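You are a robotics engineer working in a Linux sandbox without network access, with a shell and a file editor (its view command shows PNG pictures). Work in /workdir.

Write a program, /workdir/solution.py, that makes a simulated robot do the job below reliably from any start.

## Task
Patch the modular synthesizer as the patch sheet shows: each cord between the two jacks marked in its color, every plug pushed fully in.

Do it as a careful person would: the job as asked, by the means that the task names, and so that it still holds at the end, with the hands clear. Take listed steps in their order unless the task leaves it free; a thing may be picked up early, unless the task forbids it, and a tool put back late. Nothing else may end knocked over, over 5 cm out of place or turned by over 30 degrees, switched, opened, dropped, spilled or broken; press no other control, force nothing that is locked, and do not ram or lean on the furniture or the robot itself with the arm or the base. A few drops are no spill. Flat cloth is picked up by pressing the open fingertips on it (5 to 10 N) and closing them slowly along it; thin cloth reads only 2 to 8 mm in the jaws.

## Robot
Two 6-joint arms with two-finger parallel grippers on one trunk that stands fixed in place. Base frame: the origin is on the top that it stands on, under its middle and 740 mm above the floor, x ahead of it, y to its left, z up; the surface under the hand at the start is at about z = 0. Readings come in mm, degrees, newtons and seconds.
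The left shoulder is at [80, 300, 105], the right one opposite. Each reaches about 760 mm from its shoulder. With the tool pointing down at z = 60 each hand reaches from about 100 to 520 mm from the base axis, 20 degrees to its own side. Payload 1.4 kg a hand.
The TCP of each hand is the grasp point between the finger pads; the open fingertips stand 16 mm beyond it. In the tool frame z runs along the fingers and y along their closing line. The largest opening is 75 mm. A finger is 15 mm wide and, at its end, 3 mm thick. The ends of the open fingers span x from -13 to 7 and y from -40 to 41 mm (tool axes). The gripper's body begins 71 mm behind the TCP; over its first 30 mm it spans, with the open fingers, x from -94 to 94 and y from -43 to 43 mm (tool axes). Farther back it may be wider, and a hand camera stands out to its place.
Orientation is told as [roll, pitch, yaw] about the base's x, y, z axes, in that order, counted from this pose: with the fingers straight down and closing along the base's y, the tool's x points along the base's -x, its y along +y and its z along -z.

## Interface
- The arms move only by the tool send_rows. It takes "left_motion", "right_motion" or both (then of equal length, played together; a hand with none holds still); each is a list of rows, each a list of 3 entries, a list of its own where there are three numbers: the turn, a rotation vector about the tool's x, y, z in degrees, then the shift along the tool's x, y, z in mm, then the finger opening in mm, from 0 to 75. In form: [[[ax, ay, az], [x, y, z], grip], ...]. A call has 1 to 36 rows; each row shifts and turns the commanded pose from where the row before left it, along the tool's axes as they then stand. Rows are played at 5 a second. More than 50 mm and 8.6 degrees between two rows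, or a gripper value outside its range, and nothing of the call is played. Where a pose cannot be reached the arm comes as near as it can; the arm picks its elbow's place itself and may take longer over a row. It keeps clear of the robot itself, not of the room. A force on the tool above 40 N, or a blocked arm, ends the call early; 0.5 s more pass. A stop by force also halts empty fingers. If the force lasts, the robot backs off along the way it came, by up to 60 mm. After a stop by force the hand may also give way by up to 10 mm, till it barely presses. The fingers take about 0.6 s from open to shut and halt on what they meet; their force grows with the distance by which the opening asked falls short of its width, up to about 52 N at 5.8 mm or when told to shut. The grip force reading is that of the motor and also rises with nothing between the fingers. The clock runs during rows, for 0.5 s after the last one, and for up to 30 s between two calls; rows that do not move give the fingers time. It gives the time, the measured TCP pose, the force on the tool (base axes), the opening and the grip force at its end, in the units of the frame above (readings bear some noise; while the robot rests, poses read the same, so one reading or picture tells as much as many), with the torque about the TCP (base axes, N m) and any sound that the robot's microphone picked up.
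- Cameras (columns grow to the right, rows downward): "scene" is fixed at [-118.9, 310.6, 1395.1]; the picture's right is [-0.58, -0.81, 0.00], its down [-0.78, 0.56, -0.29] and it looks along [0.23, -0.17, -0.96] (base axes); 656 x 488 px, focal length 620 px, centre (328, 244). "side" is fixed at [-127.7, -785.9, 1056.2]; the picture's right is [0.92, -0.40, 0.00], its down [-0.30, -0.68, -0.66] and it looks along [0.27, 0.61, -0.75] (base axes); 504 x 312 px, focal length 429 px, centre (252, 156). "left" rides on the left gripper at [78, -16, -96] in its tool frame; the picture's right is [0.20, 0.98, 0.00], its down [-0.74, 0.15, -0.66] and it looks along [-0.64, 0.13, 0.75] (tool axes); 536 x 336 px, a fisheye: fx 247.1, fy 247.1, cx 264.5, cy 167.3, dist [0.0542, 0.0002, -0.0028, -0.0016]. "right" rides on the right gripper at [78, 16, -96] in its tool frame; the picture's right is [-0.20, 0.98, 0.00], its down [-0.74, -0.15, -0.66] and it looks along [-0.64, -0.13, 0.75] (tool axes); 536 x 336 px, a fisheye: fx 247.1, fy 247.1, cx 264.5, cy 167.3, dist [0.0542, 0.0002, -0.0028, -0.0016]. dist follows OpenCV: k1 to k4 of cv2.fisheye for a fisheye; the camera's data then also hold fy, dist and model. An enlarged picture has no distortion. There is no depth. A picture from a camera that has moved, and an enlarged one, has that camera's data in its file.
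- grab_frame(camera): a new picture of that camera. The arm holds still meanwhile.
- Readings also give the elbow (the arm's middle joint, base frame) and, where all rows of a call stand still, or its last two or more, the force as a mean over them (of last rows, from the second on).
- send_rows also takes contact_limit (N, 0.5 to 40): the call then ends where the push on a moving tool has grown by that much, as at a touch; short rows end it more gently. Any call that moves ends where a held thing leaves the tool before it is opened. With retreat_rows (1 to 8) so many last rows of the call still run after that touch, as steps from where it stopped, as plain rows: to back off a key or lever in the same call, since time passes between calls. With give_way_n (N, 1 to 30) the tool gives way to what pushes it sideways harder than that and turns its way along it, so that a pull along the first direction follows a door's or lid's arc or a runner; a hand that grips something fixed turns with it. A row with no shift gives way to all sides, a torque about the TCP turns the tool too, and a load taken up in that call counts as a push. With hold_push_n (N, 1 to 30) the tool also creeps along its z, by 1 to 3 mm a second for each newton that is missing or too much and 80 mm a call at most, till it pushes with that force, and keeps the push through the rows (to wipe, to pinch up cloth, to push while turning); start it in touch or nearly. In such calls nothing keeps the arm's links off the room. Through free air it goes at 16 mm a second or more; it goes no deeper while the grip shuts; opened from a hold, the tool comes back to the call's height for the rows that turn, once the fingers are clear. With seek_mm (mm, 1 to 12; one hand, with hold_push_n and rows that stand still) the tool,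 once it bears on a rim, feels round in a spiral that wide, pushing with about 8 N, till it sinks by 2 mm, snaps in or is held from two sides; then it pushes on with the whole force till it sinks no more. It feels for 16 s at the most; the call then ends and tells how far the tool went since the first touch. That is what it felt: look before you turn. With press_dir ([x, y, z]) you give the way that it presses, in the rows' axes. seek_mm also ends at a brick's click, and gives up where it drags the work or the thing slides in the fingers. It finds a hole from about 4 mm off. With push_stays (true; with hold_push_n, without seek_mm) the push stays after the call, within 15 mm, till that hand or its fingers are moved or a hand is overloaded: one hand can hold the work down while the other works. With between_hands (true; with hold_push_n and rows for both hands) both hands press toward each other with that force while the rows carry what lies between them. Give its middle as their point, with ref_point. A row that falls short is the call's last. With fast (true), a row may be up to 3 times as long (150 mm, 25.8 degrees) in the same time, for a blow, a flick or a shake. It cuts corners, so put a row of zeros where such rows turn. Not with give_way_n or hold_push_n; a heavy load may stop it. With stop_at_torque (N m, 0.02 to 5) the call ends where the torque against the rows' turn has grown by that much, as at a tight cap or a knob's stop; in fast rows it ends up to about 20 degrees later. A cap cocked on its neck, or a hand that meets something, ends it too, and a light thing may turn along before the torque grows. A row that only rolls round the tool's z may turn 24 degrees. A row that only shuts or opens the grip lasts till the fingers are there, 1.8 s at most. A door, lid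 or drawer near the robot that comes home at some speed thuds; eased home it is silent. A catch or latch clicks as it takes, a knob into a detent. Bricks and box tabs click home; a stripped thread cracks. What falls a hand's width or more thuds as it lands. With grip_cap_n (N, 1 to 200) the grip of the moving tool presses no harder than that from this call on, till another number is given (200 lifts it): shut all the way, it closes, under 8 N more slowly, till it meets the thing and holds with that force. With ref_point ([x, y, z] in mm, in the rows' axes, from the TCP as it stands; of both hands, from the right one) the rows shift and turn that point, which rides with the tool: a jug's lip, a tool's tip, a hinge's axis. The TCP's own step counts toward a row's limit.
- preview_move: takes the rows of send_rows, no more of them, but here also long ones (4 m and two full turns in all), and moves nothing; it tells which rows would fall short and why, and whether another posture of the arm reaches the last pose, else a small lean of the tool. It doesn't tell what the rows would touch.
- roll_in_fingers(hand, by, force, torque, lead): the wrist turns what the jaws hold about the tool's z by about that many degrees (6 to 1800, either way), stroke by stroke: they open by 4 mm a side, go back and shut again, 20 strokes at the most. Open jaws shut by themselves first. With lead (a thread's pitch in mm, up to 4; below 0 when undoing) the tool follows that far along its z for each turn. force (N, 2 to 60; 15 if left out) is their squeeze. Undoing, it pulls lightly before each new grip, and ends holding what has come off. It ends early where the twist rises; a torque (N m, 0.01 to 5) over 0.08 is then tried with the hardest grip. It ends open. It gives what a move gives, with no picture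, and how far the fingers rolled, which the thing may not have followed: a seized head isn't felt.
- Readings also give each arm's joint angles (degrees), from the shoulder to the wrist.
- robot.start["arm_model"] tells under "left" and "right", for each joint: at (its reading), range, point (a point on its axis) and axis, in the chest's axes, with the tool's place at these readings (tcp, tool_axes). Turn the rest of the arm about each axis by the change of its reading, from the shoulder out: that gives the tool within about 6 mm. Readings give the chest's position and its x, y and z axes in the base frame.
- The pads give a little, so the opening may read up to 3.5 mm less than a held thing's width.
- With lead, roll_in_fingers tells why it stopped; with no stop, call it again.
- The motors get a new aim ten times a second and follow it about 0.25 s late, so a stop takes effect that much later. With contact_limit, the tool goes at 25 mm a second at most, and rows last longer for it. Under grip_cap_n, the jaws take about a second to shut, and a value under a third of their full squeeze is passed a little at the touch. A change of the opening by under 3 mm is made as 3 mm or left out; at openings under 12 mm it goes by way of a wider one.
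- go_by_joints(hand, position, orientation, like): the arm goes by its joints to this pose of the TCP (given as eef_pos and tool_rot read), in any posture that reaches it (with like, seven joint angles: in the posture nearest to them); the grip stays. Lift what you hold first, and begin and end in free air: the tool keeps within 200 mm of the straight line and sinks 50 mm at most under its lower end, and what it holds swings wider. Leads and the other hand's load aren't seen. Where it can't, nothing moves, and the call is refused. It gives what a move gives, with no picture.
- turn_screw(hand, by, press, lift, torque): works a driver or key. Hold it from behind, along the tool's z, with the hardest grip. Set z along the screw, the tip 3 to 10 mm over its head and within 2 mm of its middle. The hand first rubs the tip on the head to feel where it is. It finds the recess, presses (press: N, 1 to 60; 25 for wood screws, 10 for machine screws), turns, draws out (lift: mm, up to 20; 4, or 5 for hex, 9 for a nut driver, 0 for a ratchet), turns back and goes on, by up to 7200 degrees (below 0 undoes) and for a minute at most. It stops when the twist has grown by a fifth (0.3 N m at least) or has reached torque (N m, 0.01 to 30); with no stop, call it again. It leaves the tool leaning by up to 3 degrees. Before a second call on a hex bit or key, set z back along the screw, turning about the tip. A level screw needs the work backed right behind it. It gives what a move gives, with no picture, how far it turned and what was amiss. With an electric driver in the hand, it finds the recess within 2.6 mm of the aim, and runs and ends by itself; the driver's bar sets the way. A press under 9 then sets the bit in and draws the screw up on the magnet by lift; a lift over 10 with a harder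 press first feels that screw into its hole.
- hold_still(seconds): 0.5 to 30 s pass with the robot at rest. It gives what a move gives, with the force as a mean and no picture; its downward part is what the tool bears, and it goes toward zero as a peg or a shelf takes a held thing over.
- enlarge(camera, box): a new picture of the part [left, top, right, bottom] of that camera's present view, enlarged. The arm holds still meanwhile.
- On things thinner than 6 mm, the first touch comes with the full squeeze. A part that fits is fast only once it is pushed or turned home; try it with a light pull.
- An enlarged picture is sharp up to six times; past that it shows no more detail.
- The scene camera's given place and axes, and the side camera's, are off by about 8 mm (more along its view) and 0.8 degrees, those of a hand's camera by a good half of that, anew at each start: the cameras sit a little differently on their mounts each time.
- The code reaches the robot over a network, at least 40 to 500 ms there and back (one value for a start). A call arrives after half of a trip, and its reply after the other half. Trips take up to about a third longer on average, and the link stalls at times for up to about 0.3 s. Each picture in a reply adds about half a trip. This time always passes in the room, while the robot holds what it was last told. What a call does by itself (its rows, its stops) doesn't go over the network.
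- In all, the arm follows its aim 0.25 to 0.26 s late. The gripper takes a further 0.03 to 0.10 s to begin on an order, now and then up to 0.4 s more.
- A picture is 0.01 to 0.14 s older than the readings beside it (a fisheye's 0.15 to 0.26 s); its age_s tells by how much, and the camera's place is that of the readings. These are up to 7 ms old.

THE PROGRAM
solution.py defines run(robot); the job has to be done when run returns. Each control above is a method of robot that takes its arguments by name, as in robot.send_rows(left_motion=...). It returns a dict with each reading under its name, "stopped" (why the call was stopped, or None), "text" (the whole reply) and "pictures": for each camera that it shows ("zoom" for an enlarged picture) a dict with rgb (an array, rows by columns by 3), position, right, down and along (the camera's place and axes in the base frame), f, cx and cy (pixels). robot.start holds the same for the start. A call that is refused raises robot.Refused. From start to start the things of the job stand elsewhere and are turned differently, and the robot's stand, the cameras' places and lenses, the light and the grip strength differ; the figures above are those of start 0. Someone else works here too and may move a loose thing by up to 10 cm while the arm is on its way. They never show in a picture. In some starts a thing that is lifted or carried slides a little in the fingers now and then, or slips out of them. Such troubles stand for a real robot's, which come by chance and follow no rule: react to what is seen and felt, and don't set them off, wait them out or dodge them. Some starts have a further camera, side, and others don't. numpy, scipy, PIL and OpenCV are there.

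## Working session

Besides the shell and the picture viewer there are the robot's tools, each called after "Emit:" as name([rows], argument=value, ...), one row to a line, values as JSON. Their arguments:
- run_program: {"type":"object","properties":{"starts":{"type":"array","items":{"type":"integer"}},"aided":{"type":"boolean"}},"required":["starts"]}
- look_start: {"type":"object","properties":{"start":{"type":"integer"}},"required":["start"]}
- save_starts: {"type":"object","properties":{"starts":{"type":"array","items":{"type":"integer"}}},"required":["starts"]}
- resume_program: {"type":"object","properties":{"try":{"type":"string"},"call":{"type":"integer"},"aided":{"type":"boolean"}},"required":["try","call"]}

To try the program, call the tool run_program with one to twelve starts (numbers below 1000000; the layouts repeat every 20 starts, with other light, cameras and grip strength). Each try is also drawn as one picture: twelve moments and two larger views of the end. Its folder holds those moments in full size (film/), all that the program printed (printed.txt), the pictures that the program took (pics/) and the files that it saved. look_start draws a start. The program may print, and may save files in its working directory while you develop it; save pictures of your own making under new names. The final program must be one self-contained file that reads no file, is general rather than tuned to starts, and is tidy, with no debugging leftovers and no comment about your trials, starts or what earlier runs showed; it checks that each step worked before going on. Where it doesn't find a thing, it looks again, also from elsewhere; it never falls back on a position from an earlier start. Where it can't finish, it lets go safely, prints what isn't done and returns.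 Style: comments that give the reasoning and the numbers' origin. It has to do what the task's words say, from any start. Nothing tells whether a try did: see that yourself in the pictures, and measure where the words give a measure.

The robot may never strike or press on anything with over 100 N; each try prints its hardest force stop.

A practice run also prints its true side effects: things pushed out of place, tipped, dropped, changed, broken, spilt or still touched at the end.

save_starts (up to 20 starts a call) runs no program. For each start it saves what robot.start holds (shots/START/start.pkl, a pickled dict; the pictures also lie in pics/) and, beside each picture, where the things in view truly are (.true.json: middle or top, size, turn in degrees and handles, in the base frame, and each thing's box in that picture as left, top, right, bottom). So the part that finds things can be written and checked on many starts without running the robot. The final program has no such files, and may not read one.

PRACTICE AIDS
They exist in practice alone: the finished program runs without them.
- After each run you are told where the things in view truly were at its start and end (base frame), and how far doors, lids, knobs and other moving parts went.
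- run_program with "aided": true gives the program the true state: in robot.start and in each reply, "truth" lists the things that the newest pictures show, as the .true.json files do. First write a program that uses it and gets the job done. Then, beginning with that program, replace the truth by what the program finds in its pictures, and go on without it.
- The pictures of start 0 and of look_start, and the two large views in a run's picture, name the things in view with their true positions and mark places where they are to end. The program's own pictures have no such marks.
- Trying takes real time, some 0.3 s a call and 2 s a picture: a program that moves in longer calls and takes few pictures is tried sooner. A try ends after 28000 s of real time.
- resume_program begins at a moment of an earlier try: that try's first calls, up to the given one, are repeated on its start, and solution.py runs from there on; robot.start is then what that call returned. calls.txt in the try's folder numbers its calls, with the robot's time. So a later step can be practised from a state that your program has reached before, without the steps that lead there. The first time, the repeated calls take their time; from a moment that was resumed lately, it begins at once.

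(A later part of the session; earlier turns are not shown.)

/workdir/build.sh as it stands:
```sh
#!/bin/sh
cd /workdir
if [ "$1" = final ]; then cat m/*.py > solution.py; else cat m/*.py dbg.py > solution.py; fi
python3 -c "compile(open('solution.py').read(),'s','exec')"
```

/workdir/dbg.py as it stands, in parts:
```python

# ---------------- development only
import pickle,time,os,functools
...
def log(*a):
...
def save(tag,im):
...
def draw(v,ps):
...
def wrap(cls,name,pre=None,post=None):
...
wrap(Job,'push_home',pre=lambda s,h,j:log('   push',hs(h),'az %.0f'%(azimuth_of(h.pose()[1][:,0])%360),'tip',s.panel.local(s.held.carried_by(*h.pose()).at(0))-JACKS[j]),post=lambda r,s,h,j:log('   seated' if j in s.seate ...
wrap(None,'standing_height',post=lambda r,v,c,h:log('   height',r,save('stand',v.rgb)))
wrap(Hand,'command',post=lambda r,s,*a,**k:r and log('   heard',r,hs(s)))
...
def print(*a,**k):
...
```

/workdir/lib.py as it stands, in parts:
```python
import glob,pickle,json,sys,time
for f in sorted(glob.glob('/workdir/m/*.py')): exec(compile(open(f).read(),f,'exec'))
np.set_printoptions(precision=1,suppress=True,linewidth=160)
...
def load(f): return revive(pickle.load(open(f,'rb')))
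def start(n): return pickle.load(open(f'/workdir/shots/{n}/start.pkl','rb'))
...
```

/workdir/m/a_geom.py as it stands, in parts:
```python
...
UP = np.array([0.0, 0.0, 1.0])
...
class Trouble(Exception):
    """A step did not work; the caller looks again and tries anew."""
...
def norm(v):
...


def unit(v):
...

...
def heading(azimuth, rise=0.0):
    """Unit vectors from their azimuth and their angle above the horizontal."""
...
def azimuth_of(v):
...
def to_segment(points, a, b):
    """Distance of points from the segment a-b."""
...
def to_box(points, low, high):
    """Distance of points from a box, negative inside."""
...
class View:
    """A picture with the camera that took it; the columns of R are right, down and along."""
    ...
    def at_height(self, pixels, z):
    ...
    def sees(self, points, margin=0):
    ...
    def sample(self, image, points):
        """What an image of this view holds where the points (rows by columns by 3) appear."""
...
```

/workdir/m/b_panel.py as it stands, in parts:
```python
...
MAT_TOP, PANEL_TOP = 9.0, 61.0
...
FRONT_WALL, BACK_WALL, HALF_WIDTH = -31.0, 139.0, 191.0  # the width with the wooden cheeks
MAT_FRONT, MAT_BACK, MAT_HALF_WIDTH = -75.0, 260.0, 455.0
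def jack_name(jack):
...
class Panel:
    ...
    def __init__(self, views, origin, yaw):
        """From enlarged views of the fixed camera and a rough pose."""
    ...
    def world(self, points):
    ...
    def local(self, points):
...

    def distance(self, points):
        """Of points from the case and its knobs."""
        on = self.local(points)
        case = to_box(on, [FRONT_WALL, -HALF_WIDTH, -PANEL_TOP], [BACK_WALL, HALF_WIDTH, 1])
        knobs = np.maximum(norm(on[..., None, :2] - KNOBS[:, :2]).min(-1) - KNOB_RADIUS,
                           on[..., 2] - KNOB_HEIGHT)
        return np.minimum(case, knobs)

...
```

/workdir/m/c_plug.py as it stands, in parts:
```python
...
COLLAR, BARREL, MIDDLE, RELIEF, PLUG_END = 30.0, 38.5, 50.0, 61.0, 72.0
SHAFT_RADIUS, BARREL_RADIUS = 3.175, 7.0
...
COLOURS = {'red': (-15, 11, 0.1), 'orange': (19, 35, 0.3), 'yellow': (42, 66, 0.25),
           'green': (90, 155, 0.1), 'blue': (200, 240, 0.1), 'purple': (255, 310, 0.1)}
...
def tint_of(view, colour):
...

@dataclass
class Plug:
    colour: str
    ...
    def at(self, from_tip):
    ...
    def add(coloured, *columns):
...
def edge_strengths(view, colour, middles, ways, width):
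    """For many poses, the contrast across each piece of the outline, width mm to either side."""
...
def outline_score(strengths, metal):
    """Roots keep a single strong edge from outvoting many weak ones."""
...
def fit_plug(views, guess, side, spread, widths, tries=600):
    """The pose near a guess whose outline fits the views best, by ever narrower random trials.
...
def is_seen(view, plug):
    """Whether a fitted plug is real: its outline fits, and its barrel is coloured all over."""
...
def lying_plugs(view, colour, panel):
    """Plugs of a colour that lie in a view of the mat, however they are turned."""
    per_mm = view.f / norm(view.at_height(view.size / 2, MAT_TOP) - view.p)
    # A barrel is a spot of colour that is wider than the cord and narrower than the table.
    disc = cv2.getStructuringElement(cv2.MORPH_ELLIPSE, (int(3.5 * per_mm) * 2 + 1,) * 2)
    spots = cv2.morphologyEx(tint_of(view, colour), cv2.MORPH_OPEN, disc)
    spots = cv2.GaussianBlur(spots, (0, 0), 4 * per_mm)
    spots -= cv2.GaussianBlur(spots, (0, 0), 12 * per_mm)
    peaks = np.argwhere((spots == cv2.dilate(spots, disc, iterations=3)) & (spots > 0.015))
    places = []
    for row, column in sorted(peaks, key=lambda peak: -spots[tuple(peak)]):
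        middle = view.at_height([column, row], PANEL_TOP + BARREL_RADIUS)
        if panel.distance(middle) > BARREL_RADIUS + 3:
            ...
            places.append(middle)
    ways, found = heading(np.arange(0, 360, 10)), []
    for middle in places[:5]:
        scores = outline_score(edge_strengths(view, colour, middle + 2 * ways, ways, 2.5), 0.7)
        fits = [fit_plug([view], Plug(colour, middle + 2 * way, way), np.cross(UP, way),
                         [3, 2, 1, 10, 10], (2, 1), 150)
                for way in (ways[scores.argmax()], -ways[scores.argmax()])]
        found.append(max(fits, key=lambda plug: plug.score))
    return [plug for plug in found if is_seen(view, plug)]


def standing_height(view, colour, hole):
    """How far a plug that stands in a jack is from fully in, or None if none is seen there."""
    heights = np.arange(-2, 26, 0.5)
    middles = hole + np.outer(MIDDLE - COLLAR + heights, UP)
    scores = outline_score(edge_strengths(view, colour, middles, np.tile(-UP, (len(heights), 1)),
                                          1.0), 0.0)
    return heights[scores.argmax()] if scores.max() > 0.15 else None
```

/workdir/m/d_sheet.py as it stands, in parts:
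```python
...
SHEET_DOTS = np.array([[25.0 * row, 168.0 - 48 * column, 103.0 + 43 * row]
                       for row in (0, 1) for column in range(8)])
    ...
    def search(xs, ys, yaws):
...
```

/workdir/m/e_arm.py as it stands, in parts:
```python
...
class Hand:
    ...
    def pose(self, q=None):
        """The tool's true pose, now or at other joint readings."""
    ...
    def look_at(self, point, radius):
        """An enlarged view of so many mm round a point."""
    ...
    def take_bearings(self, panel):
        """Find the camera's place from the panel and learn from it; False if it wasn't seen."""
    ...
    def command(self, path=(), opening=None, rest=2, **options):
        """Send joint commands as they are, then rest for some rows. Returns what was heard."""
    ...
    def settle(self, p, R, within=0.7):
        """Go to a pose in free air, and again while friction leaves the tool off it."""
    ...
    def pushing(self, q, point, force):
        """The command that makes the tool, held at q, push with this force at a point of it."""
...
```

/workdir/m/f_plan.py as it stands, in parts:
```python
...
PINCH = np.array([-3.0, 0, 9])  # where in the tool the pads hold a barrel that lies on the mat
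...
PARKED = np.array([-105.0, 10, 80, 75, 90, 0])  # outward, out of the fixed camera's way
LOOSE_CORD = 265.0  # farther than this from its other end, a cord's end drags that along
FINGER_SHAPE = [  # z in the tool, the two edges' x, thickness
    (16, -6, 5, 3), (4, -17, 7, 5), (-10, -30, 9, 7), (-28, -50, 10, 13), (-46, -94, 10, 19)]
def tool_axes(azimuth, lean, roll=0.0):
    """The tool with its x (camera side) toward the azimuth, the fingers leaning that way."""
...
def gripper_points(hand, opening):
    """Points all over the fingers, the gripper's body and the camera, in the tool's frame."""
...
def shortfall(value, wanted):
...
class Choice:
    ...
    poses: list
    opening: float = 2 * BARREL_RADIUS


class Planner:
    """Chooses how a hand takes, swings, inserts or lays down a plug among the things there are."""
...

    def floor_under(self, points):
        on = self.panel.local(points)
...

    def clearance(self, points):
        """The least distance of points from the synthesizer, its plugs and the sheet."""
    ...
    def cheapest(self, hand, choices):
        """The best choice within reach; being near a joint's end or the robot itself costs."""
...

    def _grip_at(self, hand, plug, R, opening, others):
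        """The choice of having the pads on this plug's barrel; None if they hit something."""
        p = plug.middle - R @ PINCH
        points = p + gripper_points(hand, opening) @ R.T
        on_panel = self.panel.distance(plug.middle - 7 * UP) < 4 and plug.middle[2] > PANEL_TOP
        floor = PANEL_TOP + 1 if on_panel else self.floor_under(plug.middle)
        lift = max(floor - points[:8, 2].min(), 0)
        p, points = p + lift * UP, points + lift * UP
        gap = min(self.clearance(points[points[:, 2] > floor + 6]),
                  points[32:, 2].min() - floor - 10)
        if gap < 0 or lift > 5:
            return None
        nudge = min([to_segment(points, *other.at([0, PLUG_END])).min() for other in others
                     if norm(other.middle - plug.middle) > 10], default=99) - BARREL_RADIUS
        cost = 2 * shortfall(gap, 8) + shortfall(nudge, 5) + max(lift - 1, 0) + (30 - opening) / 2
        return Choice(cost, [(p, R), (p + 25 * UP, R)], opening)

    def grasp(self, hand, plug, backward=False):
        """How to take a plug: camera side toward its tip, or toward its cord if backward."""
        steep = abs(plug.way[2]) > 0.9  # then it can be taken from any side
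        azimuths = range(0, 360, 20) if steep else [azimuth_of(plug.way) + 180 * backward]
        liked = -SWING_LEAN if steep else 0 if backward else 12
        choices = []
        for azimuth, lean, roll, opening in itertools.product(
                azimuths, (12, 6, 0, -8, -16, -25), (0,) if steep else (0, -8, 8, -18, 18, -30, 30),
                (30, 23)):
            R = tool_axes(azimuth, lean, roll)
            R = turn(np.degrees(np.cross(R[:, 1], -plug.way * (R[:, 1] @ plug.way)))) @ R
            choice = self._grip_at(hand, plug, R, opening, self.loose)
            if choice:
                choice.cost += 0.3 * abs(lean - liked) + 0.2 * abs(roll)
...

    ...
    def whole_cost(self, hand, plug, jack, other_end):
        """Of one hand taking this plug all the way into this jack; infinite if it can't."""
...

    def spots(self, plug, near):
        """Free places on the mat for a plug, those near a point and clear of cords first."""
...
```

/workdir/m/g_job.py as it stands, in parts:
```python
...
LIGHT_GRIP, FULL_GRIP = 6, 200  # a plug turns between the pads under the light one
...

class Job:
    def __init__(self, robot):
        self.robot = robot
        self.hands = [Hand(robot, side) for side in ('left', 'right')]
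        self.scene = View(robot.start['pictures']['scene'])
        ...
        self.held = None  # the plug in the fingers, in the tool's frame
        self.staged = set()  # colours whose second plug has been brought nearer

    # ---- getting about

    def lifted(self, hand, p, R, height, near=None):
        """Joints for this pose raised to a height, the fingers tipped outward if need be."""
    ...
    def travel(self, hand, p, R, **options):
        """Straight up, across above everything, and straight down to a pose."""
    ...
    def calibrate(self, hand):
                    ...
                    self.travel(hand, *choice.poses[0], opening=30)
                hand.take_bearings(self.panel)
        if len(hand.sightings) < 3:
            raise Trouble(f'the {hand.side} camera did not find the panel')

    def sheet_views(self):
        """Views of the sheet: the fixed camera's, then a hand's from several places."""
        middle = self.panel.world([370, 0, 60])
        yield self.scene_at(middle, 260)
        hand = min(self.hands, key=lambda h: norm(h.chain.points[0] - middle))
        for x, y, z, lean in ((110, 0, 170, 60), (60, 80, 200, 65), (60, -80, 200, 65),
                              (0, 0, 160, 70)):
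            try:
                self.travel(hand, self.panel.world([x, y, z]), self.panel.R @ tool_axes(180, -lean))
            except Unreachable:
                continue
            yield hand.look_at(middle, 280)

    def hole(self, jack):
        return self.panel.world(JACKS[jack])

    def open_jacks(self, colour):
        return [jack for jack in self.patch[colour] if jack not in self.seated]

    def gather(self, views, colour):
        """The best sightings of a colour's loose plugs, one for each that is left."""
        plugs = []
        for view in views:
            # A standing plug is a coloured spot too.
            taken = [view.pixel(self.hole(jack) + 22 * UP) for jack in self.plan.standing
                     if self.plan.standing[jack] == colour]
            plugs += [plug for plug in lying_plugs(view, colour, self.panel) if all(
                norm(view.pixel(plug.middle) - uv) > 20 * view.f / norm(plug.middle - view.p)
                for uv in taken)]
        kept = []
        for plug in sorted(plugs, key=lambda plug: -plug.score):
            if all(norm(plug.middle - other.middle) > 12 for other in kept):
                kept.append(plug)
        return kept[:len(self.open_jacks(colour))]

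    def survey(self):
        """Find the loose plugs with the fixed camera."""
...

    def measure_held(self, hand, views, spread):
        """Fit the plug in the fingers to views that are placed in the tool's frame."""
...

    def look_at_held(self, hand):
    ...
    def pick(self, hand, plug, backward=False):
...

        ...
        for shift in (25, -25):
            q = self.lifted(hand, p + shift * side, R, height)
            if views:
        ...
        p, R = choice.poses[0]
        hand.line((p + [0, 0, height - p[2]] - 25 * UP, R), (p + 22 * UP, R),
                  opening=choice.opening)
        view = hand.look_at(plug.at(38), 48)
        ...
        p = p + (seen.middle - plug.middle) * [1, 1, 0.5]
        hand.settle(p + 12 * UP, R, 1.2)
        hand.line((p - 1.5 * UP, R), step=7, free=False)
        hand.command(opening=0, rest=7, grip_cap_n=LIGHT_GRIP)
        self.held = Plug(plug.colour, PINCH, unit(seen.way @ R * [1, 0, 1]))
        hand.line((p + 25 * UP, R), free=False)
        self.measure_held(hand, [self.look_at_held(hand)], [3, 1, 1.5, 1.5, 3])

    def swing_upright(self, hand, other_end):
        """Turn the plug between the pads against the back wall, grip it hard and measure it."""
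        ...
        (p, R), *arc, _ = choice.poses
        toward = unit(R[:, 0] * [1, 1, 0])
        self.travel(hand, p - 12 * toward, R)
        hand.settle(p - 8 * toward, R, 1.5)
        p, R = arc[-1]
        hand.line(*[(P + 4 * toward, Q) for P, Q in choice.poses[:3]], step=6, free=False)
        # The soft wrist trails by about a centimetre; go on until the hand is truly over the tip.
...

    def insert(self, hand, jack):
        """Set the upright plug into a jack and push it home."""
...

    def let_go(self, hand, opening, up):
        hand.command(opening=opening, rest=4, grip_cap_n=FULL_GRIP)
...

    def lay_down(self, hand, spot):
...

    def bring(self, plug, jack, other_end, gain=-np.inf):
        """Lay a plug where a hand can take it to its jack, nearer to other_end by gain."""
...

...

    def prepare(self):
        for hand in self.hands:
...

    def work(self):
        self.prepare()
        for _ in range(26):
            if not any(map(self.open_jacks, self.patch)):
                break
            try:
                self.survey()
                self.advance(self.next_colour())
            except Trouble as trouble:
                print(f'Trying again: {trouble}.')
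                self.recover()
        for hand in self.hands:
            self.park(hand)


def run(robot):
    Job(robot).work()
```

View /workdir/runs/015_start0/d019_survey.jpg

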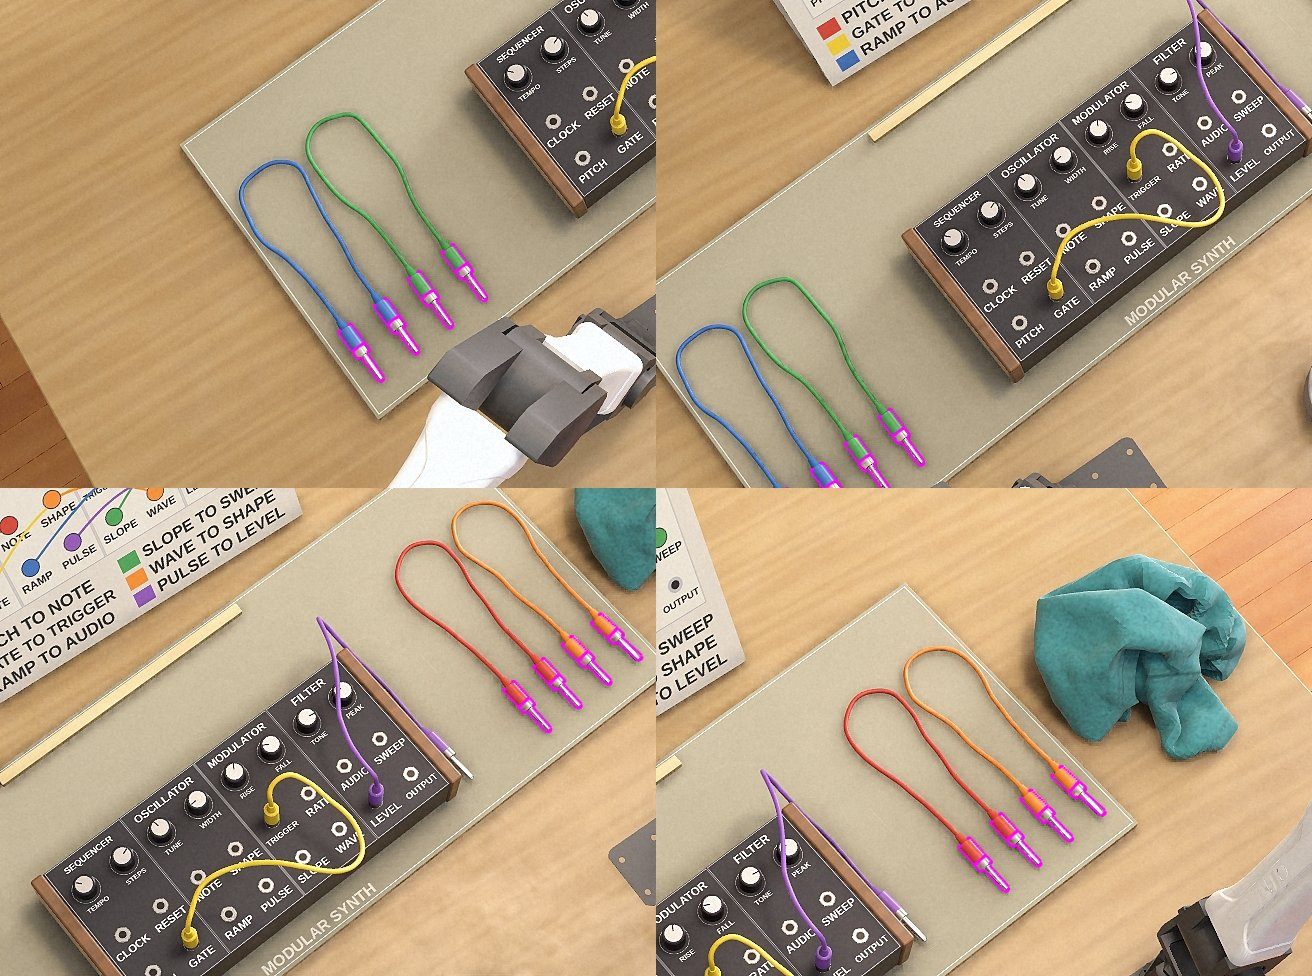

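```bash
cd /workdir; cd runs/015_start0; python3 ../../mont.py ../../v/a.png 4 336 d003_fit.jpg d004_fit.jpg d010_fit.jpg d016_fit.jpg d006_stand.jpg d012_stand.jpg d018_stand.jpg d009_fit.jpg;  python3 ../../mont.py ../../v/b.png 2 672 d005_fit.jpg d011_fit.jpg d017_fit.jpg d008_fit.jpg; python3 -c "
import cv2,numpy as np
a=cv2.imread('../../v/a.png');b=cv2.imread('../../v/b.png');cv2.imwrite('../../v/a.png',np.vstack([a,b]))"
```

```text
(no output)
```

View /workdir/v/a.png

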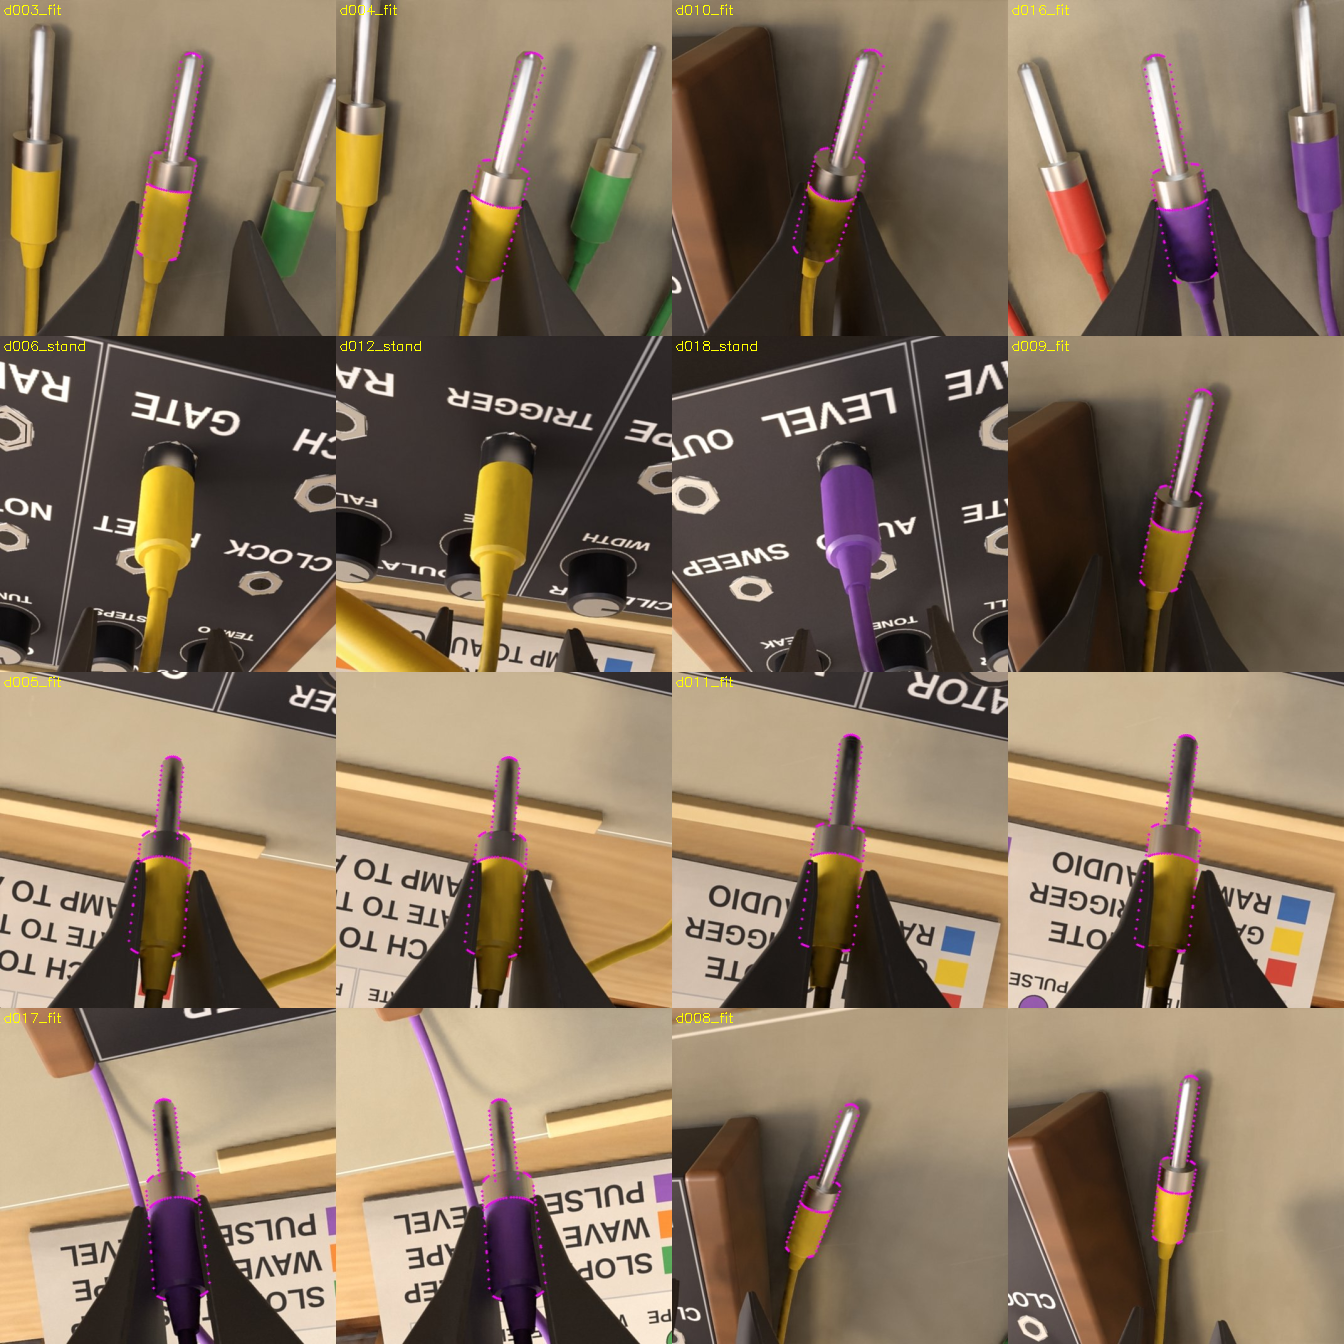

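```bash
cd /workdir; for d in runs/013*; do echo $d $(stat -c %y $d/calls.txt | cut -c12-19) $(stat -c %y $d/data.pkl | cut -c12-19) $(stat -c %y $d/pics/000_scene.png | cut -c12-19); done; sed -n 28,105p runs/015_start0/calls.txt | awk '{printf "%s:%s ", $2, substr($4,1,4)}'; nproc; ps aux --sort=-%cpu | head -5 | cut -c1-150
```

```text
runs/013_start110 00:00:00 17:46:34 00:00:00
runs/013_start133 00:00:00 17:46:15 00:00:00
runs/013_start155 00:00:00 17:48:26 00:00:00
runs/013_start177 00:00:00 17:46:12 00:00:00
runs/013_start22 00:00:00 17:46:48 00:00:00
runs/013_start45 00:00:00 17:48:45 00:00:00
runs/013_start66 00:00:00 17:46:42 00:00:00
runs/013_start88 00:00:00 17:48:06 00:00:00
67.0:send 67.1:grab 71.4:send 71.5:grab 74.4:send 74.5:grab 77.2:send 77.3:grab 79.7:send 79.9:grab 82.2:send 89.7:send 89.8:enla 90.5:enla 90.7:enla 90.8:enla 91.0:enla 98.1:send 102.5:send 104.8:send 104.9:enla 106.4:send 106.5:enla 108.9:send 109.0:enla 110.6:send 111.8:send 113.3:send 116.5:send 117.7:send 117.9:enla 120.3:send 123.5:send 125.4:send 126.6:send 127.9:send 129.1:send 132.3:send 134.0:send 135.2:send 136.7:send 137.9:send 138.0:enla 139.3:send 139.4:enla 142.5:send 144.5:send 145.9:send 146.1:grab 148.3:send 149.6:send 150.8:send 152.0:send 153.8:send 155.5:send 157.7:send 158.9:send 160.6:send 162.2:send 163.7:send 163.8:grab 164.6:enla 166.5:send 173.5:send 173.6:enla 173.8:enla 174.0:enla 174.2:enla 179.6:send 184.0:send 186.1:send 186.2:enla 187.9:send 188.0:enla 190.6:send 190.7:enla 192.4:send 193.9:send 2
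USER       PID %CPU %MEM    VSZ   RSS TTY      STAT START   TIME COMMAND
root         1  0.3  0.3  65364 13052 ?        S<Ll 16:46   0:17 /process_api --firecracker-init --addr 0.0.0.0:2024 --max-ws-buffer-size 32768 --bloc
root       676  0.3  0.0      0     0 ?        I    16:46   0:15 [kdamond.0]
root      1988  0.0  0.0      0     0 ?        I    17:40   0:00 [kworker/1:1-events]
```

View /workdir/runs/015_start0/film.png

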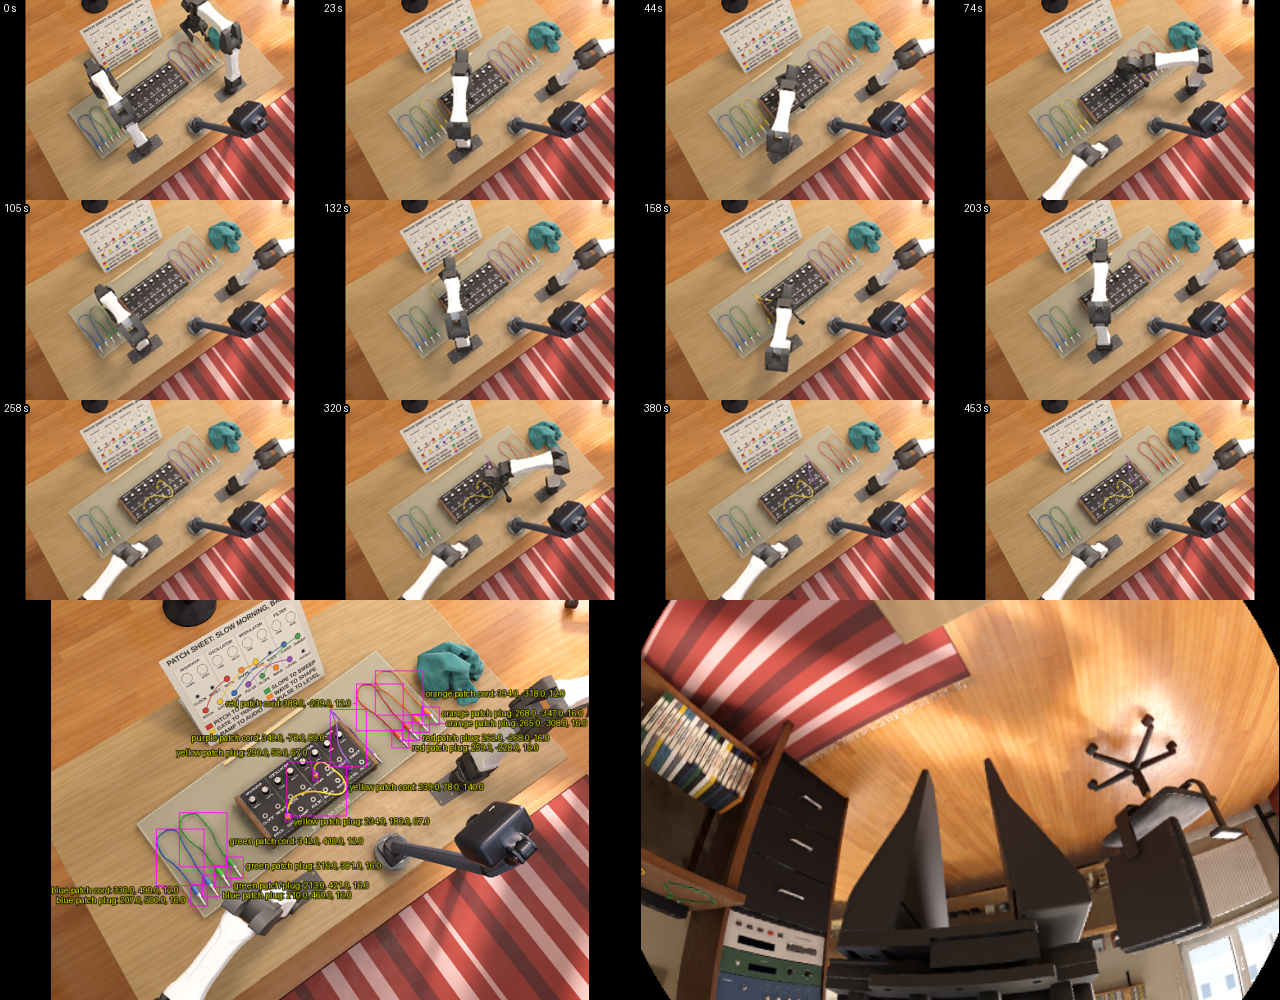

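```bash
cd /workdir; cat > ed.py <<'E'
def sub(f,a,b):
    f='/workdir/m/'+f+'.py' if '.' not in f else f
    s=open(f).read(); assert s.count(a)==1,(s.count(a),a); open(f,'w').write(s.replace(a,b))
def between(f,a,z,b):
    f='/workdir/m/'+f+'.py' if '.' not in f else f
    s=open(f).read(); assert s.count(a)==1,(s.count(a),a); i=s.index(a); j=s.index(z,i+1) if z else len(s); open(f,'w').write(s[:i]+b+s[j:])
E
python3 - <<'E'
from ed import *
between('c_plug','    places = []\n    for row, column in sorted(peaks','# -------------','''    ways, found = heading(np.arange(0, 360, 10)), []
    for row, column in sorted(peaks, key=lambda peak: -spots[tuple(peak)])[:7]:
        on_top, on_mat = (view.at_height([column, row], z + BARREL_RADIUS)
                          for z in (PANEL_TOP, MAT_TOP))
        if panel.local(on_mat)[0] > MAT_BACK + 30:  # the sheet has coloured spots too
            continue
        # Near the case's edge a spot may be on top of it or down beside it.
        inside = -panel.beside(on_top)
        fits = []
        for middle in [on_top] * int(inside > -2) + [on_mat] * int(inside < 8):
            best = ways[outline_score(edge_strengths(view, colour, middle + 2 * ways, ways, 2.5),
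                                      0.7).argmax()]
            fits += [fit_plug([view], Plug(colour, middle + 2 * way, way), np.cross(UP, way),
                              [3, 2, 1, 10, 10], (2, 1), 150) for way in (best, -best)]
        found.append(max(fits, key=lambda plug: plug.score))
    return [plug for plug in found if is_seen(view, plug)]


def drawn_back(view, plug):
    """How far the barrel is seen behind this pose, along its axis; None if it isn't seen."""
    shifts = np.arange(-8, 26, 0.25)
    scores = outline_score(edge_strengths(view, plug.colour, plug.at(MIDDLE + shifts),
                                          np.tile(plug.way, (len(shifts), 1)), 0.8), 0.0)
    return shifts[scores.argmax()] if scores.max() > 0.15 else None


''')
sub('b_panel','''    def distance(self, points):''','''    def beside(self, points):
        """How far points lie outside the case's outline as seen from above."""
        return to_box(self.local(points)[..., :2], [FRONT_WALL, -HALF_WIDTH],
                      [BACK_WALL, HALF_WIDTH])

    def distance(self, points):''')
sub('f_plan',"LOOSE_CORD = 265.0  # farther than this from its other end, a cord's end drags that along\n",
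"SLACK = 295.0  # of a cord's 370 mm, what is left to span when it has risen over the case\n")
sub('f_plan','''@dataclass
class Choice:''','''def cord_needed(plug, point):
    """To span from a lying plug to a point; the cord runs straight on for a while first."""
    return 35 + norm((plug.at(PLUG_END + 35) - point)[:2])


@dataclass
class Choice:''')
sub('f_plan','''    opening: float = 2 * BARREL_RADIUS
''','''    opening: float = 2 * BARREL_RADIUS
    aside: np.ndarray = None  # how far the hand stands off the plug's middle to clear a wall
''')
between('f_plan','    def _grip_at(','    def grasp(','''    def _grip_at(self, hand, plug, R, opening, others):
        """The choice of having the pads on this plug's barrel; None if they hit something.

        Beside a wall the hand stands off the middle, so that one finger slides down the wall and
        wedges the plug away from it.
        """
        p = plug.middle - R @ PINCH
        points = p + gripper_points(hand, opening) @ R.T
        on_panel = self.panel.beside(plug.middle) < 0
        floor = PANEL_TOP + 1 if on_panel else self.floor_under(plug.middle)
        lift = max(floor - points[:8, 2].min(), 0)
        if lift > 5 or points[32:, 2].min() + lift < floor + 10:
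            return None
        p, points = p + lift * UP, points + lift * UP
        away = unit(R[:, 1] * [1, 1, 0])
        away *= np.sign(np.diff(self.panel.distance(plug.middle + np.outer([-1, 1], away))))
        for aside in (0,) if on_panel else (0, 3, 6, 9):
            gap = self.clearance(points[points[:, 2] > floor + 6 * on_panel] + aside * away)
            if gap > (0 if on_panel or aside == 9 else 2):
                break
        else:
            return None
        nudge = min([to_segment(points, *other.at([0, PLUG_END])).min() for other in others
                     if norm(other.middle - plug.middle) > 10], default=99) - BARREL_RADIUS
        cost = (shortfall(gap, 8) + 2 * aside + shortfall(nudge, 5) + max(lift - 1, 0)
                + (30 - opening) / 2)
        p = p + aside * away
        return Choice(cost, [(p, R), (p + 25 * UP, R)], opening, aside * away)

''')
sub('f_plan','(30, 23)):','(30, 22)):')
between('f_plan','    def spots(',None,'''    def spots(self, plug, ends):
        """(cost, plug) for free places on the mat whence the cord reaches these points."""
        places = [(x, side * y) for x in (10, 60, 110, 160) for y in range(240, 420, 20)
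                  for side in (-1, 1)] + [(x, y) for x in (190, 205) for y in range(-240, 241, 30)]
        others = [other for other in self.loose if norm(other.middle - plug.middle) > 1]
        cords = [np.max([tint_of(view, c) for c in COLOURS if c != plug.colour], 0)
                 for view in self.views]
        found = []
        for (x, y), slant in itertools.product(places, range(-120, 121, 20)):
            spot = Plug(plug.colour, self.panel.world([x, y, MAT_TOP + BARREL_RADIUS - PANEL_TOP]),
                        self.panel.R @ heading(180 + slant))
            line = spot.at(np.arange(0, PLUG_END + 25, 3))
            gap = min([to_segment(line, *other.at([0, PLUG_END])).min() for other in others],
                      default=99)
            if gap < 27 or self.panel.beside(line).min() < 10 or \\
                    self.panel.local(line[:25])[:, 0].max() > MAT_BACK - 22:
                continue
            covered = max(((view.sample(image, line[None]) > 0.15) & view.sees(line)).sum()
                          for view, image in zip(self.views, cords))
            # A twist in its cord rolls a plug sideways by up to 25 mm.
            rolled = line[:25] + np.multiply.outer([-25, 25], np.cross(UP, spot.way))[:, None]
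            spans = np.array([cord_needed(spot, end) for end in ends])
            found.append((0.05 * spans[0] + 0.5 * shortfall(SLACK - 20, spans[0])
                          + 0.2 * np.maximum(spans[1:] - SLACK, 0).sum() + 0.03 * abs(slant)
                          + 4 * covered + shortfall(self.panel.beside(rolled).min(), 28), spot))
        return sorted(found, key=lambda pair: pair[0])

    def lookout(self, hand, point):
        """How to hold the camera so that it sees a point, clear of the fingers and the case."""
        choices = []
        for slant, lean in itertools.product(range(-90, 91, 30), (10, 0, -15, -30)):
            R = self.panel.R @ tool_axes(180 + slant, lean)
            eye = point - 270 * R @ heading(180, 70)  # 20 degrees to the camera's side of the fingers
            hidden = shortfall(self.panel.distance(np.linspace(point, eye, 40)).min(), 7)
            p = eye - R @ hand.mount_p
            if self.clearance(p + gripper_points(hand, 30) @ R.T) > 60:
                choices.append(Choice(3 * hidden + 0.03 * abs(slant) + 0.1 * abs(lean), [(p, R)]))
        return self.cheapest(hand, choices)

''')

sub('g_job','''

class Job:
''','''# Where a hand looks for a plug that the fixed camera can't see: along the walls, on top, outside.
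LOOKOUTS = [(x, side * y, z) for side in (-1, 1) for x, y, z in (
    (0, 200, -45), (110, 200, -45), (148, 90, -45), (-40, 90, -45), (50, 90, 8), (10, 350, -45),
    (170, 320, -45))]


class Missed(Trouble):
    """The plug is still in the fingers, but not where it was thought to be."""


class Job:
''')
sub('g_job','''        self.staged = set()  # colours whose second plug has been brought nearer
''','''        self.staged = set()  # colours whose second plug has been brought nearer
        self.failures = dict.fromkeys(COLOURS, 0)  # since each cord's last progress
        self.last_seen = {}  # colour: where the plug that was last handled or left lying was
''')
sub('g_job','''    def measure_held(''','''    def search(self, colour):
        """Find a colour's loose plugs with the hands' cameras, which see behind the case too."""
        near, views, plugs = self.last_seen.get(colour, self.panel.o), [], []
        for point in sorted(self.panel.world(LOOKOUTS), key=lambda point: norm(point - near)):
            ways = [(choice.cost + 0.01 * norm(point - hand.chain.points[0]), hand, choice)
                    for hand in self.hands for choice in [self.plan.lookout(hand, point)] if choice]
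            if not ways:
                continue
            _, hand, choice = min(ways, key=lambda way: way[0])
            self.travel(hand, *choice.poses[0])
            views.append(hand.look_at(point, 100))
            plugs = self.gather(views, colour)
            if len(plugs) == len(self.open_jacks(colour)):
                break
        if plugs:
            self.plan.loose = [plug for plug in self.plan.loose if plug.colour != colour] + plugs

    def measure_held(''')
sub('g_job','''            q = self.lifted(hand, p + shift * side, R, height)''','''            q = self.lifted(hand, p + shift * side + 2 * choice.aside, R, height)''')
sub('g_job','''        hand.line((p + [0, 0, height - p[2]] - 25 * UP, R), (p + 22 * UP, R),
                  opening=choice.opening)''','''        away = unit(choice.aside)
        hand.line((p + 6 * away + shortfall(p[2], height - 25) * UP, R),
                  (p + 6 * away + 22 * UP, R), opening=choice.opening)''')
sub('g_job','''        hand.settle(p + 12 * UP, R, 1.2)
        hand.line((p - 1.5 * UP, R), step=7, free=False)
''','''        hand.settle(p + 2 * away + 12 * UP, R, 1.2)
        if norm(choice.aside) > 4:  # let the wall guide the finger down behind the plug
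            p = p - 4 * away - 2 * UP
            hand.line((p + 14 * UP, R), step=4, free=False)
        hand.line((p - 1.5 * UP, R), step=7, free=False)
''')
sub('g_job','''        hand.line((p + 25 * UP, R), free=False)
        self.measure''','''        hand.line((p + 12 * away + 25 * UP, R), free=False)
        self.measure''')
sub('g_job','''        toward = unit(R[:, 0] * [1, 1, 0])
        self.travel(hand, p - 12 * toward, R)
''','''        toward = unit(R[:, 0] * [1, 1, 0])
        self.travel(hand, p - 12 * toward, R)
        if self.gripping_hard:
            hand.command(rest=4, grip_cap_n=LIGHT_GRIP)
''')
sub('g_job','''        if self.gripping_hard:
            hand.command(rest=4, grip_cap_n=LIGHT_GRIP)
        hand.settle(p - 8 * toward, R, 1.5)
''','''        hand.settle(p - 8 * toward, R, 1.5)
        hand.command(rest=2, grip_cap_n=LIGHT_GRIP)
''')
between('g_job','        hand.take_bearings(self.panel)\n        ahead, aside','    def let_go(','''        hand.take_bearings(self.panel)
        slid = drawn_back(self.look_at_held(hand), self.held)
        if slid is None or abs(slid) > 1.3:
            raise Missed('the plug has slid in the fingers')
        ahead, aside = unit(R[:, 0] * [1, 1, 0]), R[:, 1]
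        # The camera judges least well how far the tip is from it, so try that way first.
        for shift in (0, 2.5 * ahead, -2.5 * ahead, 2.5 * aside, -2.5 * aside, 5 * ahead,
                      -5 * ahead):
            hand.settle(p + shift + 4 * UP, R)
            hand.line((p + shift - 15 * UP, R), step=5, free=False)
            if hand.pose()[0][2] < p[2] - 7:
                return self.push_home(hand, jack)
            hand.line((p + shift + 6 * UP, R), free=False)
        raise Missed(f'the plug did not enter {jack_name(jack)}')

    def push_home(self, hand, jack):
        """Push straight down until the plug snaps in, and let go of it.

        A command that merely lies below the plug would bend the soft wrist and jam the shaft,
        so each joint is given the very torque of a vertical push.
        """
        tip, colour = self.held.at(0), self.held.colour
        for forces in ((3, 6, 9), (9, 13, 17, 21, 24, 27), (27, 29, 31, 33)):
            heard = hand.command([hand.pushing(hand.q, tip, -force * UP) for force in forces])
            if 'snap' in heard:
                hand.command([hand.pushing(hand.q, tip, -24 * UP)])
                break
        hand.command(np.linspace(hand.aim_q, hand.q, 4)[1:])
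        p, R = hand.pose()
        if 'snap' not in heard and (p + R @ tip)[2] > PANEL_TOP - COLLAR + 4:
            hand.line((p + 30 * UP, R), step=6, free=False)
            raise Missed(f'the plug did not go home in {jack_name(jack)}')
        self.plan.standing[jack] = colour
        self.let_go(hand, 26, 40)
        hand.take_bearings(self.panel)
        home = self.plug_in(jack)
        proud = drawn_back(hand.look_at(home.middle, 40), home)
        if proud is None and 'snap' in heard or proud is not None and proud < 2.5:
            self.seated.add(jack)

''')
sub('g_job','''    def open_jacks(''','''    def plug_in(self, jack):
        """The plug that belongs in a jack, fully in."""
        colour = next(colour for colour, jacks in self.patch.items() if jack in jacks)
        return Plug(colour, self.hole(jack) + (MIDDLE - COLLAR) * UP, -UP)

    def open_jacks(''')
between('g_job','    def bring(','    def prepare(','''    def bring(self, plug, jack, ends):
        """Lay a plug where a hand can take it to its jack and its cord reaches the ends."""
        grasps = [(choice.cost + 20 * backward, hand, backward) for hand in self.hands
                  for backward in (False, True)
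                  for choice in [self.plan.grasp(hand, plug, backward)] if choice]
        best = np.inf, None, None, None
        for cost, spot in self.plan.spots(plug, ends)[:200]:
            if cost + 10 > best[0]:
                break
            ways = []
            for effort, hand, backward in grasps:
                held = Plug(plug.colour, PINCH, heading(180 * backward, 0 if backward else 8))
                laying = self.plan.laying(hand, held, spot)
                ways.append((effort + laying.cost if laying else np.inf, hand, backward))
            effort, hand, backward = min(ways, key=lambda way: way[0], default=best[:3])
            if cost + effort / 2 < best[0]:
                cost += effort / 2 + min(self.plan.whole_cost(h, spot, jack, ends[0])
                                         for h in self.hands)
                best = min(best, (cost, spot, hand, backward), key=lambda way: way[0])
        _, spot, hand, backward = best
        if spot is not None:
            self.pick(hand, plug, backward)
            hand.command(rest=3, grip_cap_n=FULL_GRIP)
            self.last_seen[plug.colour] = spot.middle
            self.lay_down(hand, spot)
        return spot is not None

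    def plug_into(self, hand, plug, jack, other_end):
        self.pick(hand, plug)
        for again in (True, False):
            self.swing_upright(hand, other_end)
            try:
                return self.insert(hand, jack)
            except Missed:
                if not again:
                    raise

    def advance(self, colour):
        """Do the next thing that this cord needs."""
        jacks = self.open_jacks(colour)
        if len(self.plan.lying(colour)) < len(jacks) or self.failures[colour] % 2:
            self.search(colour)
        plugs = self.plan.lying(colour)
        if not plugs:
            raise Trouble(f'no loose {colour} plug was found')
        jacks.sort(key=lambda jack: norm(self.hole(jack) - plugs[0].middle))
        hole = self.hole(jacks[0])
        plugs.sort(key=lambda plug: norm(plug.middle - hole))
        # The nearer plug goes first, unless that would drag the other one. Then it is laid
        # within the cord's reach instead, and the farther one goes first.
        if len(plugs) == 2 and cord_needed(plugs[1], hole) > SLACK:
            if colour not in self.staged and cord_needed(plugs[0], hole) > SLACK:
                self.staged.add(colour)
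                if self.bring(plugs[0], jacks[1], [hole, plugs[1].at(PLUG_END)]):
                    return
            plugs.reverse()
        for plug in plugs:
            ends = [other.at(PLUG_END) for other in plugs if other is not plug] + \\
                [self.hole(jack) for jack in self.patch[colour] if jack in self.seated] + [hole]
            self.last_seen[colour] = ends[0] if len(plugs) == 2 else plug.middle
            costs = [self.plan.whole_cost(hand, plug, jacks[0], ends[0]) for hand in self.hands]
            if np.isfinite(min(costs)):
                return self.plug_into(self.hands[np.argmin(costs)], plug, jacks[0], ends[0])
            if self.bring(plug, jacks[0], [hole, ends[0]] if len(jacks) == 2 else ends[:1]):
                return
        raise Trouble(f'the {colour} plug cannot be reached')

    def recover(self):
        """After trouble: lay down what is still held, and get the fingers open and clear."""
        for hand in self.hands:
            if self.held is not None and hand.opening == 0 and hand.width > 5:
                ends = [self.hole(jack) for jack in self.patch[self.held.colour]
                        if jack in self.seated] + [self.last_seen[self.held.colour]]
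                for _, spot in self.plan.spots(self.held, ends[:1]):
                    if self.plan.laying(hand, self.held, spot):
                        self.lay_down(hand, spot)
                        break
            if hand.opening == 0:
                self.let_go(hand, 26, 25)
        self.held = None

    def next_colour(self):
        """A cord that is half done; else the one nearest, so that none is drawn over another.

        A cord that keeps failing waits until the others are done; None if nothing is left.
        """
        def rank(colour):
            nearness = [self.panel.distance(plug.middle) for plug in self.plan.lying(colour)]
            return (self.failures[colour] // 3, len(self.open_jacks(colour)),
                    min(nearness, default=999))
        return min((colour for colour in self.patch
                    if self.open_jacks(colour) and self.failures[colour] < 4), key=rank, default=None)

''')
between('g_job','    def work(','def run(','''    def work(self):
        self.prepare()
        for _ in range(45):
            self.survey()
            colour = self.next_colour()
            if colour is None:
                break
            try:
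                self.advance(colour)
                self.failures[colour] = 0
            except Trouble as trouble:
                print(f'Trying again: {trouble}.')
                self.failures[colour] += 1
                self.recover()


''')
sub('f_plan','''    def floor_under(''','''    def lying(self, colour):
        return [plug for plug in self.loose if plug.colour == colour]

    def floor_under(''')
sub('g_job','''            plugs += [plug for plug in lying_plugs(view, colour, self.panel) if all(''','''            if (colour, 'plugs') not in view.maps:
                view.maps[colour, 'plugs'] = lying_plugs(view, colour, self.panel)
            plugs += [plug for plug in view.maps[colour, 'plugs'] if all(''')
sub('dbg.py',"wrap(None,'standing_height',post=lambda r,v,c,h:log('   height',r,save('stand',v.rgb)))","""wrap(None,'drawn_back',post=lambda r,v,p:log('   back',r,save('back',draw(v,[p]))))
def _ga(r,s,views,c):
    if views is not s.plan.views: log('  search',save('search',draw(views[-1],r)),*map(fp,r))
wrap(Job,'gather',post=_ga)
def _ms(s,*a): log('   missed:',*a)
Missed.__init__=_ms""")
sub('dbg.py',"Missed.__init__=_ms","Missed.__init__=lambda s,m:(Exception.__init__(s,m),_ms(s,m))[0]")
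E
./build.sh; cat > t.py <<'E'
from lib import *
import types
d=load('runs/013_start155/data.pkl'); print(d.keys())
class R:
    class Refused(Exception): pass
    def go_by_joints(s,**k): raise s.Refused()
for n,yc,x0 in((0,66,236),(0,230,250),(0,130,205),(0,90,270)):
    r=R(); r.start=start(n); job=Job(r); pan=d['pan']; pan.o=np.array([x0,yc,61.]); pan.R=np.eye(3); job.panel=pan
    job.plan=pl=Planner(pan,job.hands,pan.world(SHEET_DOTS+[350,0,-61])); pl.views=[View(dict(r.start['pictures']['scene'],rgb=np.zeros((488,656,3),np.uint8)))]
    job.patch=dict(red=[0,10],yellow=[1,12],blue=[2,14],purple=[3,6],green=[4,15],orange=[5,11])
    Y=dict(blue=(425,385),green=(345,305),yellow=(265,225),purple=(-225,-265),red=(-305,-345),orange=(-385,-425))
    pl.loose=[Plug(c,pan.world([10,y,-45]),heading(180)) for c in Y for y in Y[c]]
    cur=[None]
    def pick(h,p,b=False): cur[0]=p; print('  pick',h.side,pan.local(p.middle),b,end='')
    def lay(h,s): print(' -> lay',pan.local(s.middle),round(azimuth_of(s.way)%360),end=''); pl.loose=[p for p in pl.loose if p is not cur[0]]+[s]
    def into(h,p,j,e): print('  ',p.colour,h.side,pan.local(p.middle),'->',j,'cost %.0f'%pl.whole_cost(h,p,j,e),end=''); pl.loose=[q for q in pl.loose if q is not p]; job.seated.add(j); pl.standing[j]=p.colour
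    job.pick=pick; job.lay_down=lay; job.plug_into=into
    for h in job.hands: h.command=lambda *a,**k:None
    print('layout',x0,yc)
    for _ in range(22):
        c=job.next_colour()
        if not c: break
        t=time.time()
        try: job.advance(c)
        except Trouble as e: print(e); break
        print(' %.1fs'%(time.time()-t))
    pl.standing={}
    for m,az in(([10,-198,-45],180),([10,198,-45],180),([10,203,-45],170),([146,0,-45],90),([20,0,7],140),([-38,0,-45],90)):
        p=Plug('red',pan.world(m),heading(az)); print('   g',m,az,[None if c is None else (round(c.cost),c.opening,round(norm(c.aside))) for h in job.hands for b in(0,1) for c in [pl.grasp(h,p,b)]])
    print('look',[[None if c is None else round(c.cost) for h in job.hands for c in [pl.lookout(h,p)]] for p in pan.world(LOOKOUTS)])
E
python3 t.py
```

```text
dict_keys(['scene', 'pan', 'plugs', 'tiles', 'sheet_scene', 'sheet_hand', 'name', 'z', 'tiles2', 'plugs2', 'hand'])
layout 236 66
  pick left [ 10. 265. -45.] FalseTraceback (most recent call last):
  File "<stdin>", line 2, in <module>
  File "/workdir/ed.py", line 6, in between
    s=open(f).read(); assert s.count(a)==1,(s.count(a),a); i=s.index(a); j=s.index(z,i+1) if z else len(s); open(f,'w').write(s[:i]+b+s[j:])
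                                                                           ~~~~~~~^^^^^^^
ValueError: substring not found
Traceback (most recent call last):
  File "/workdir/t.py", line 24, in <module>
    try: job.advance(c)
         ~~~~~~~~~~~^^^
  File "/workdir/m/g_job.py", line 325, in advance
    self.swing_upright(hand, ends[0])
    ~~~~~~~~~~~~~~~~~~^^^^^^^^^^^^^^^
  File "/workdir/m/g_job.py", line 203, in swing_upright
    choice = self.plan.swing(hand, self.held, other_end)
  File "/workdir/m/f_plan.py", line 138, in swing
    start = angle_in_fingers(held)
  File "/workdir/m/f_plan.py", line 19, in angle_in_fingers
    return np.degrees(np.arctan2(held.way[2], held.way[0]))
                                 ^^^^^^^^
AttributeError: 'NoneType' object has no attribute 'way'
```

```bash
ls -t /tmp/bash_jobs.*/ | head -3; for d in $(ls -dt /tmp/bash_jobs.*/* | head -2); do ls -la $d; done; grep -rl "let the wall guide" /tmp /workdir 2>/dev/null | head
```

```text
adb89ecaa5c1
total 20
drwx------ 2 agent agent 4096 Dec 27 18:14 .
drwx------ 3 agent agent 4096 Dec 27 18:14 ..
-rw-r--r-- 1 agent agent    5 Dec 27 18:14 pid
-rw-r--r-- 1 agent agent    0 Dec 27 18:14 stderr
-rw-r--r-- 1 agent agent   13 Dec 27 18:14 stdout
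-rw-r--r-- 1 agent agent  311 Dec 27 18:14 waiter
```

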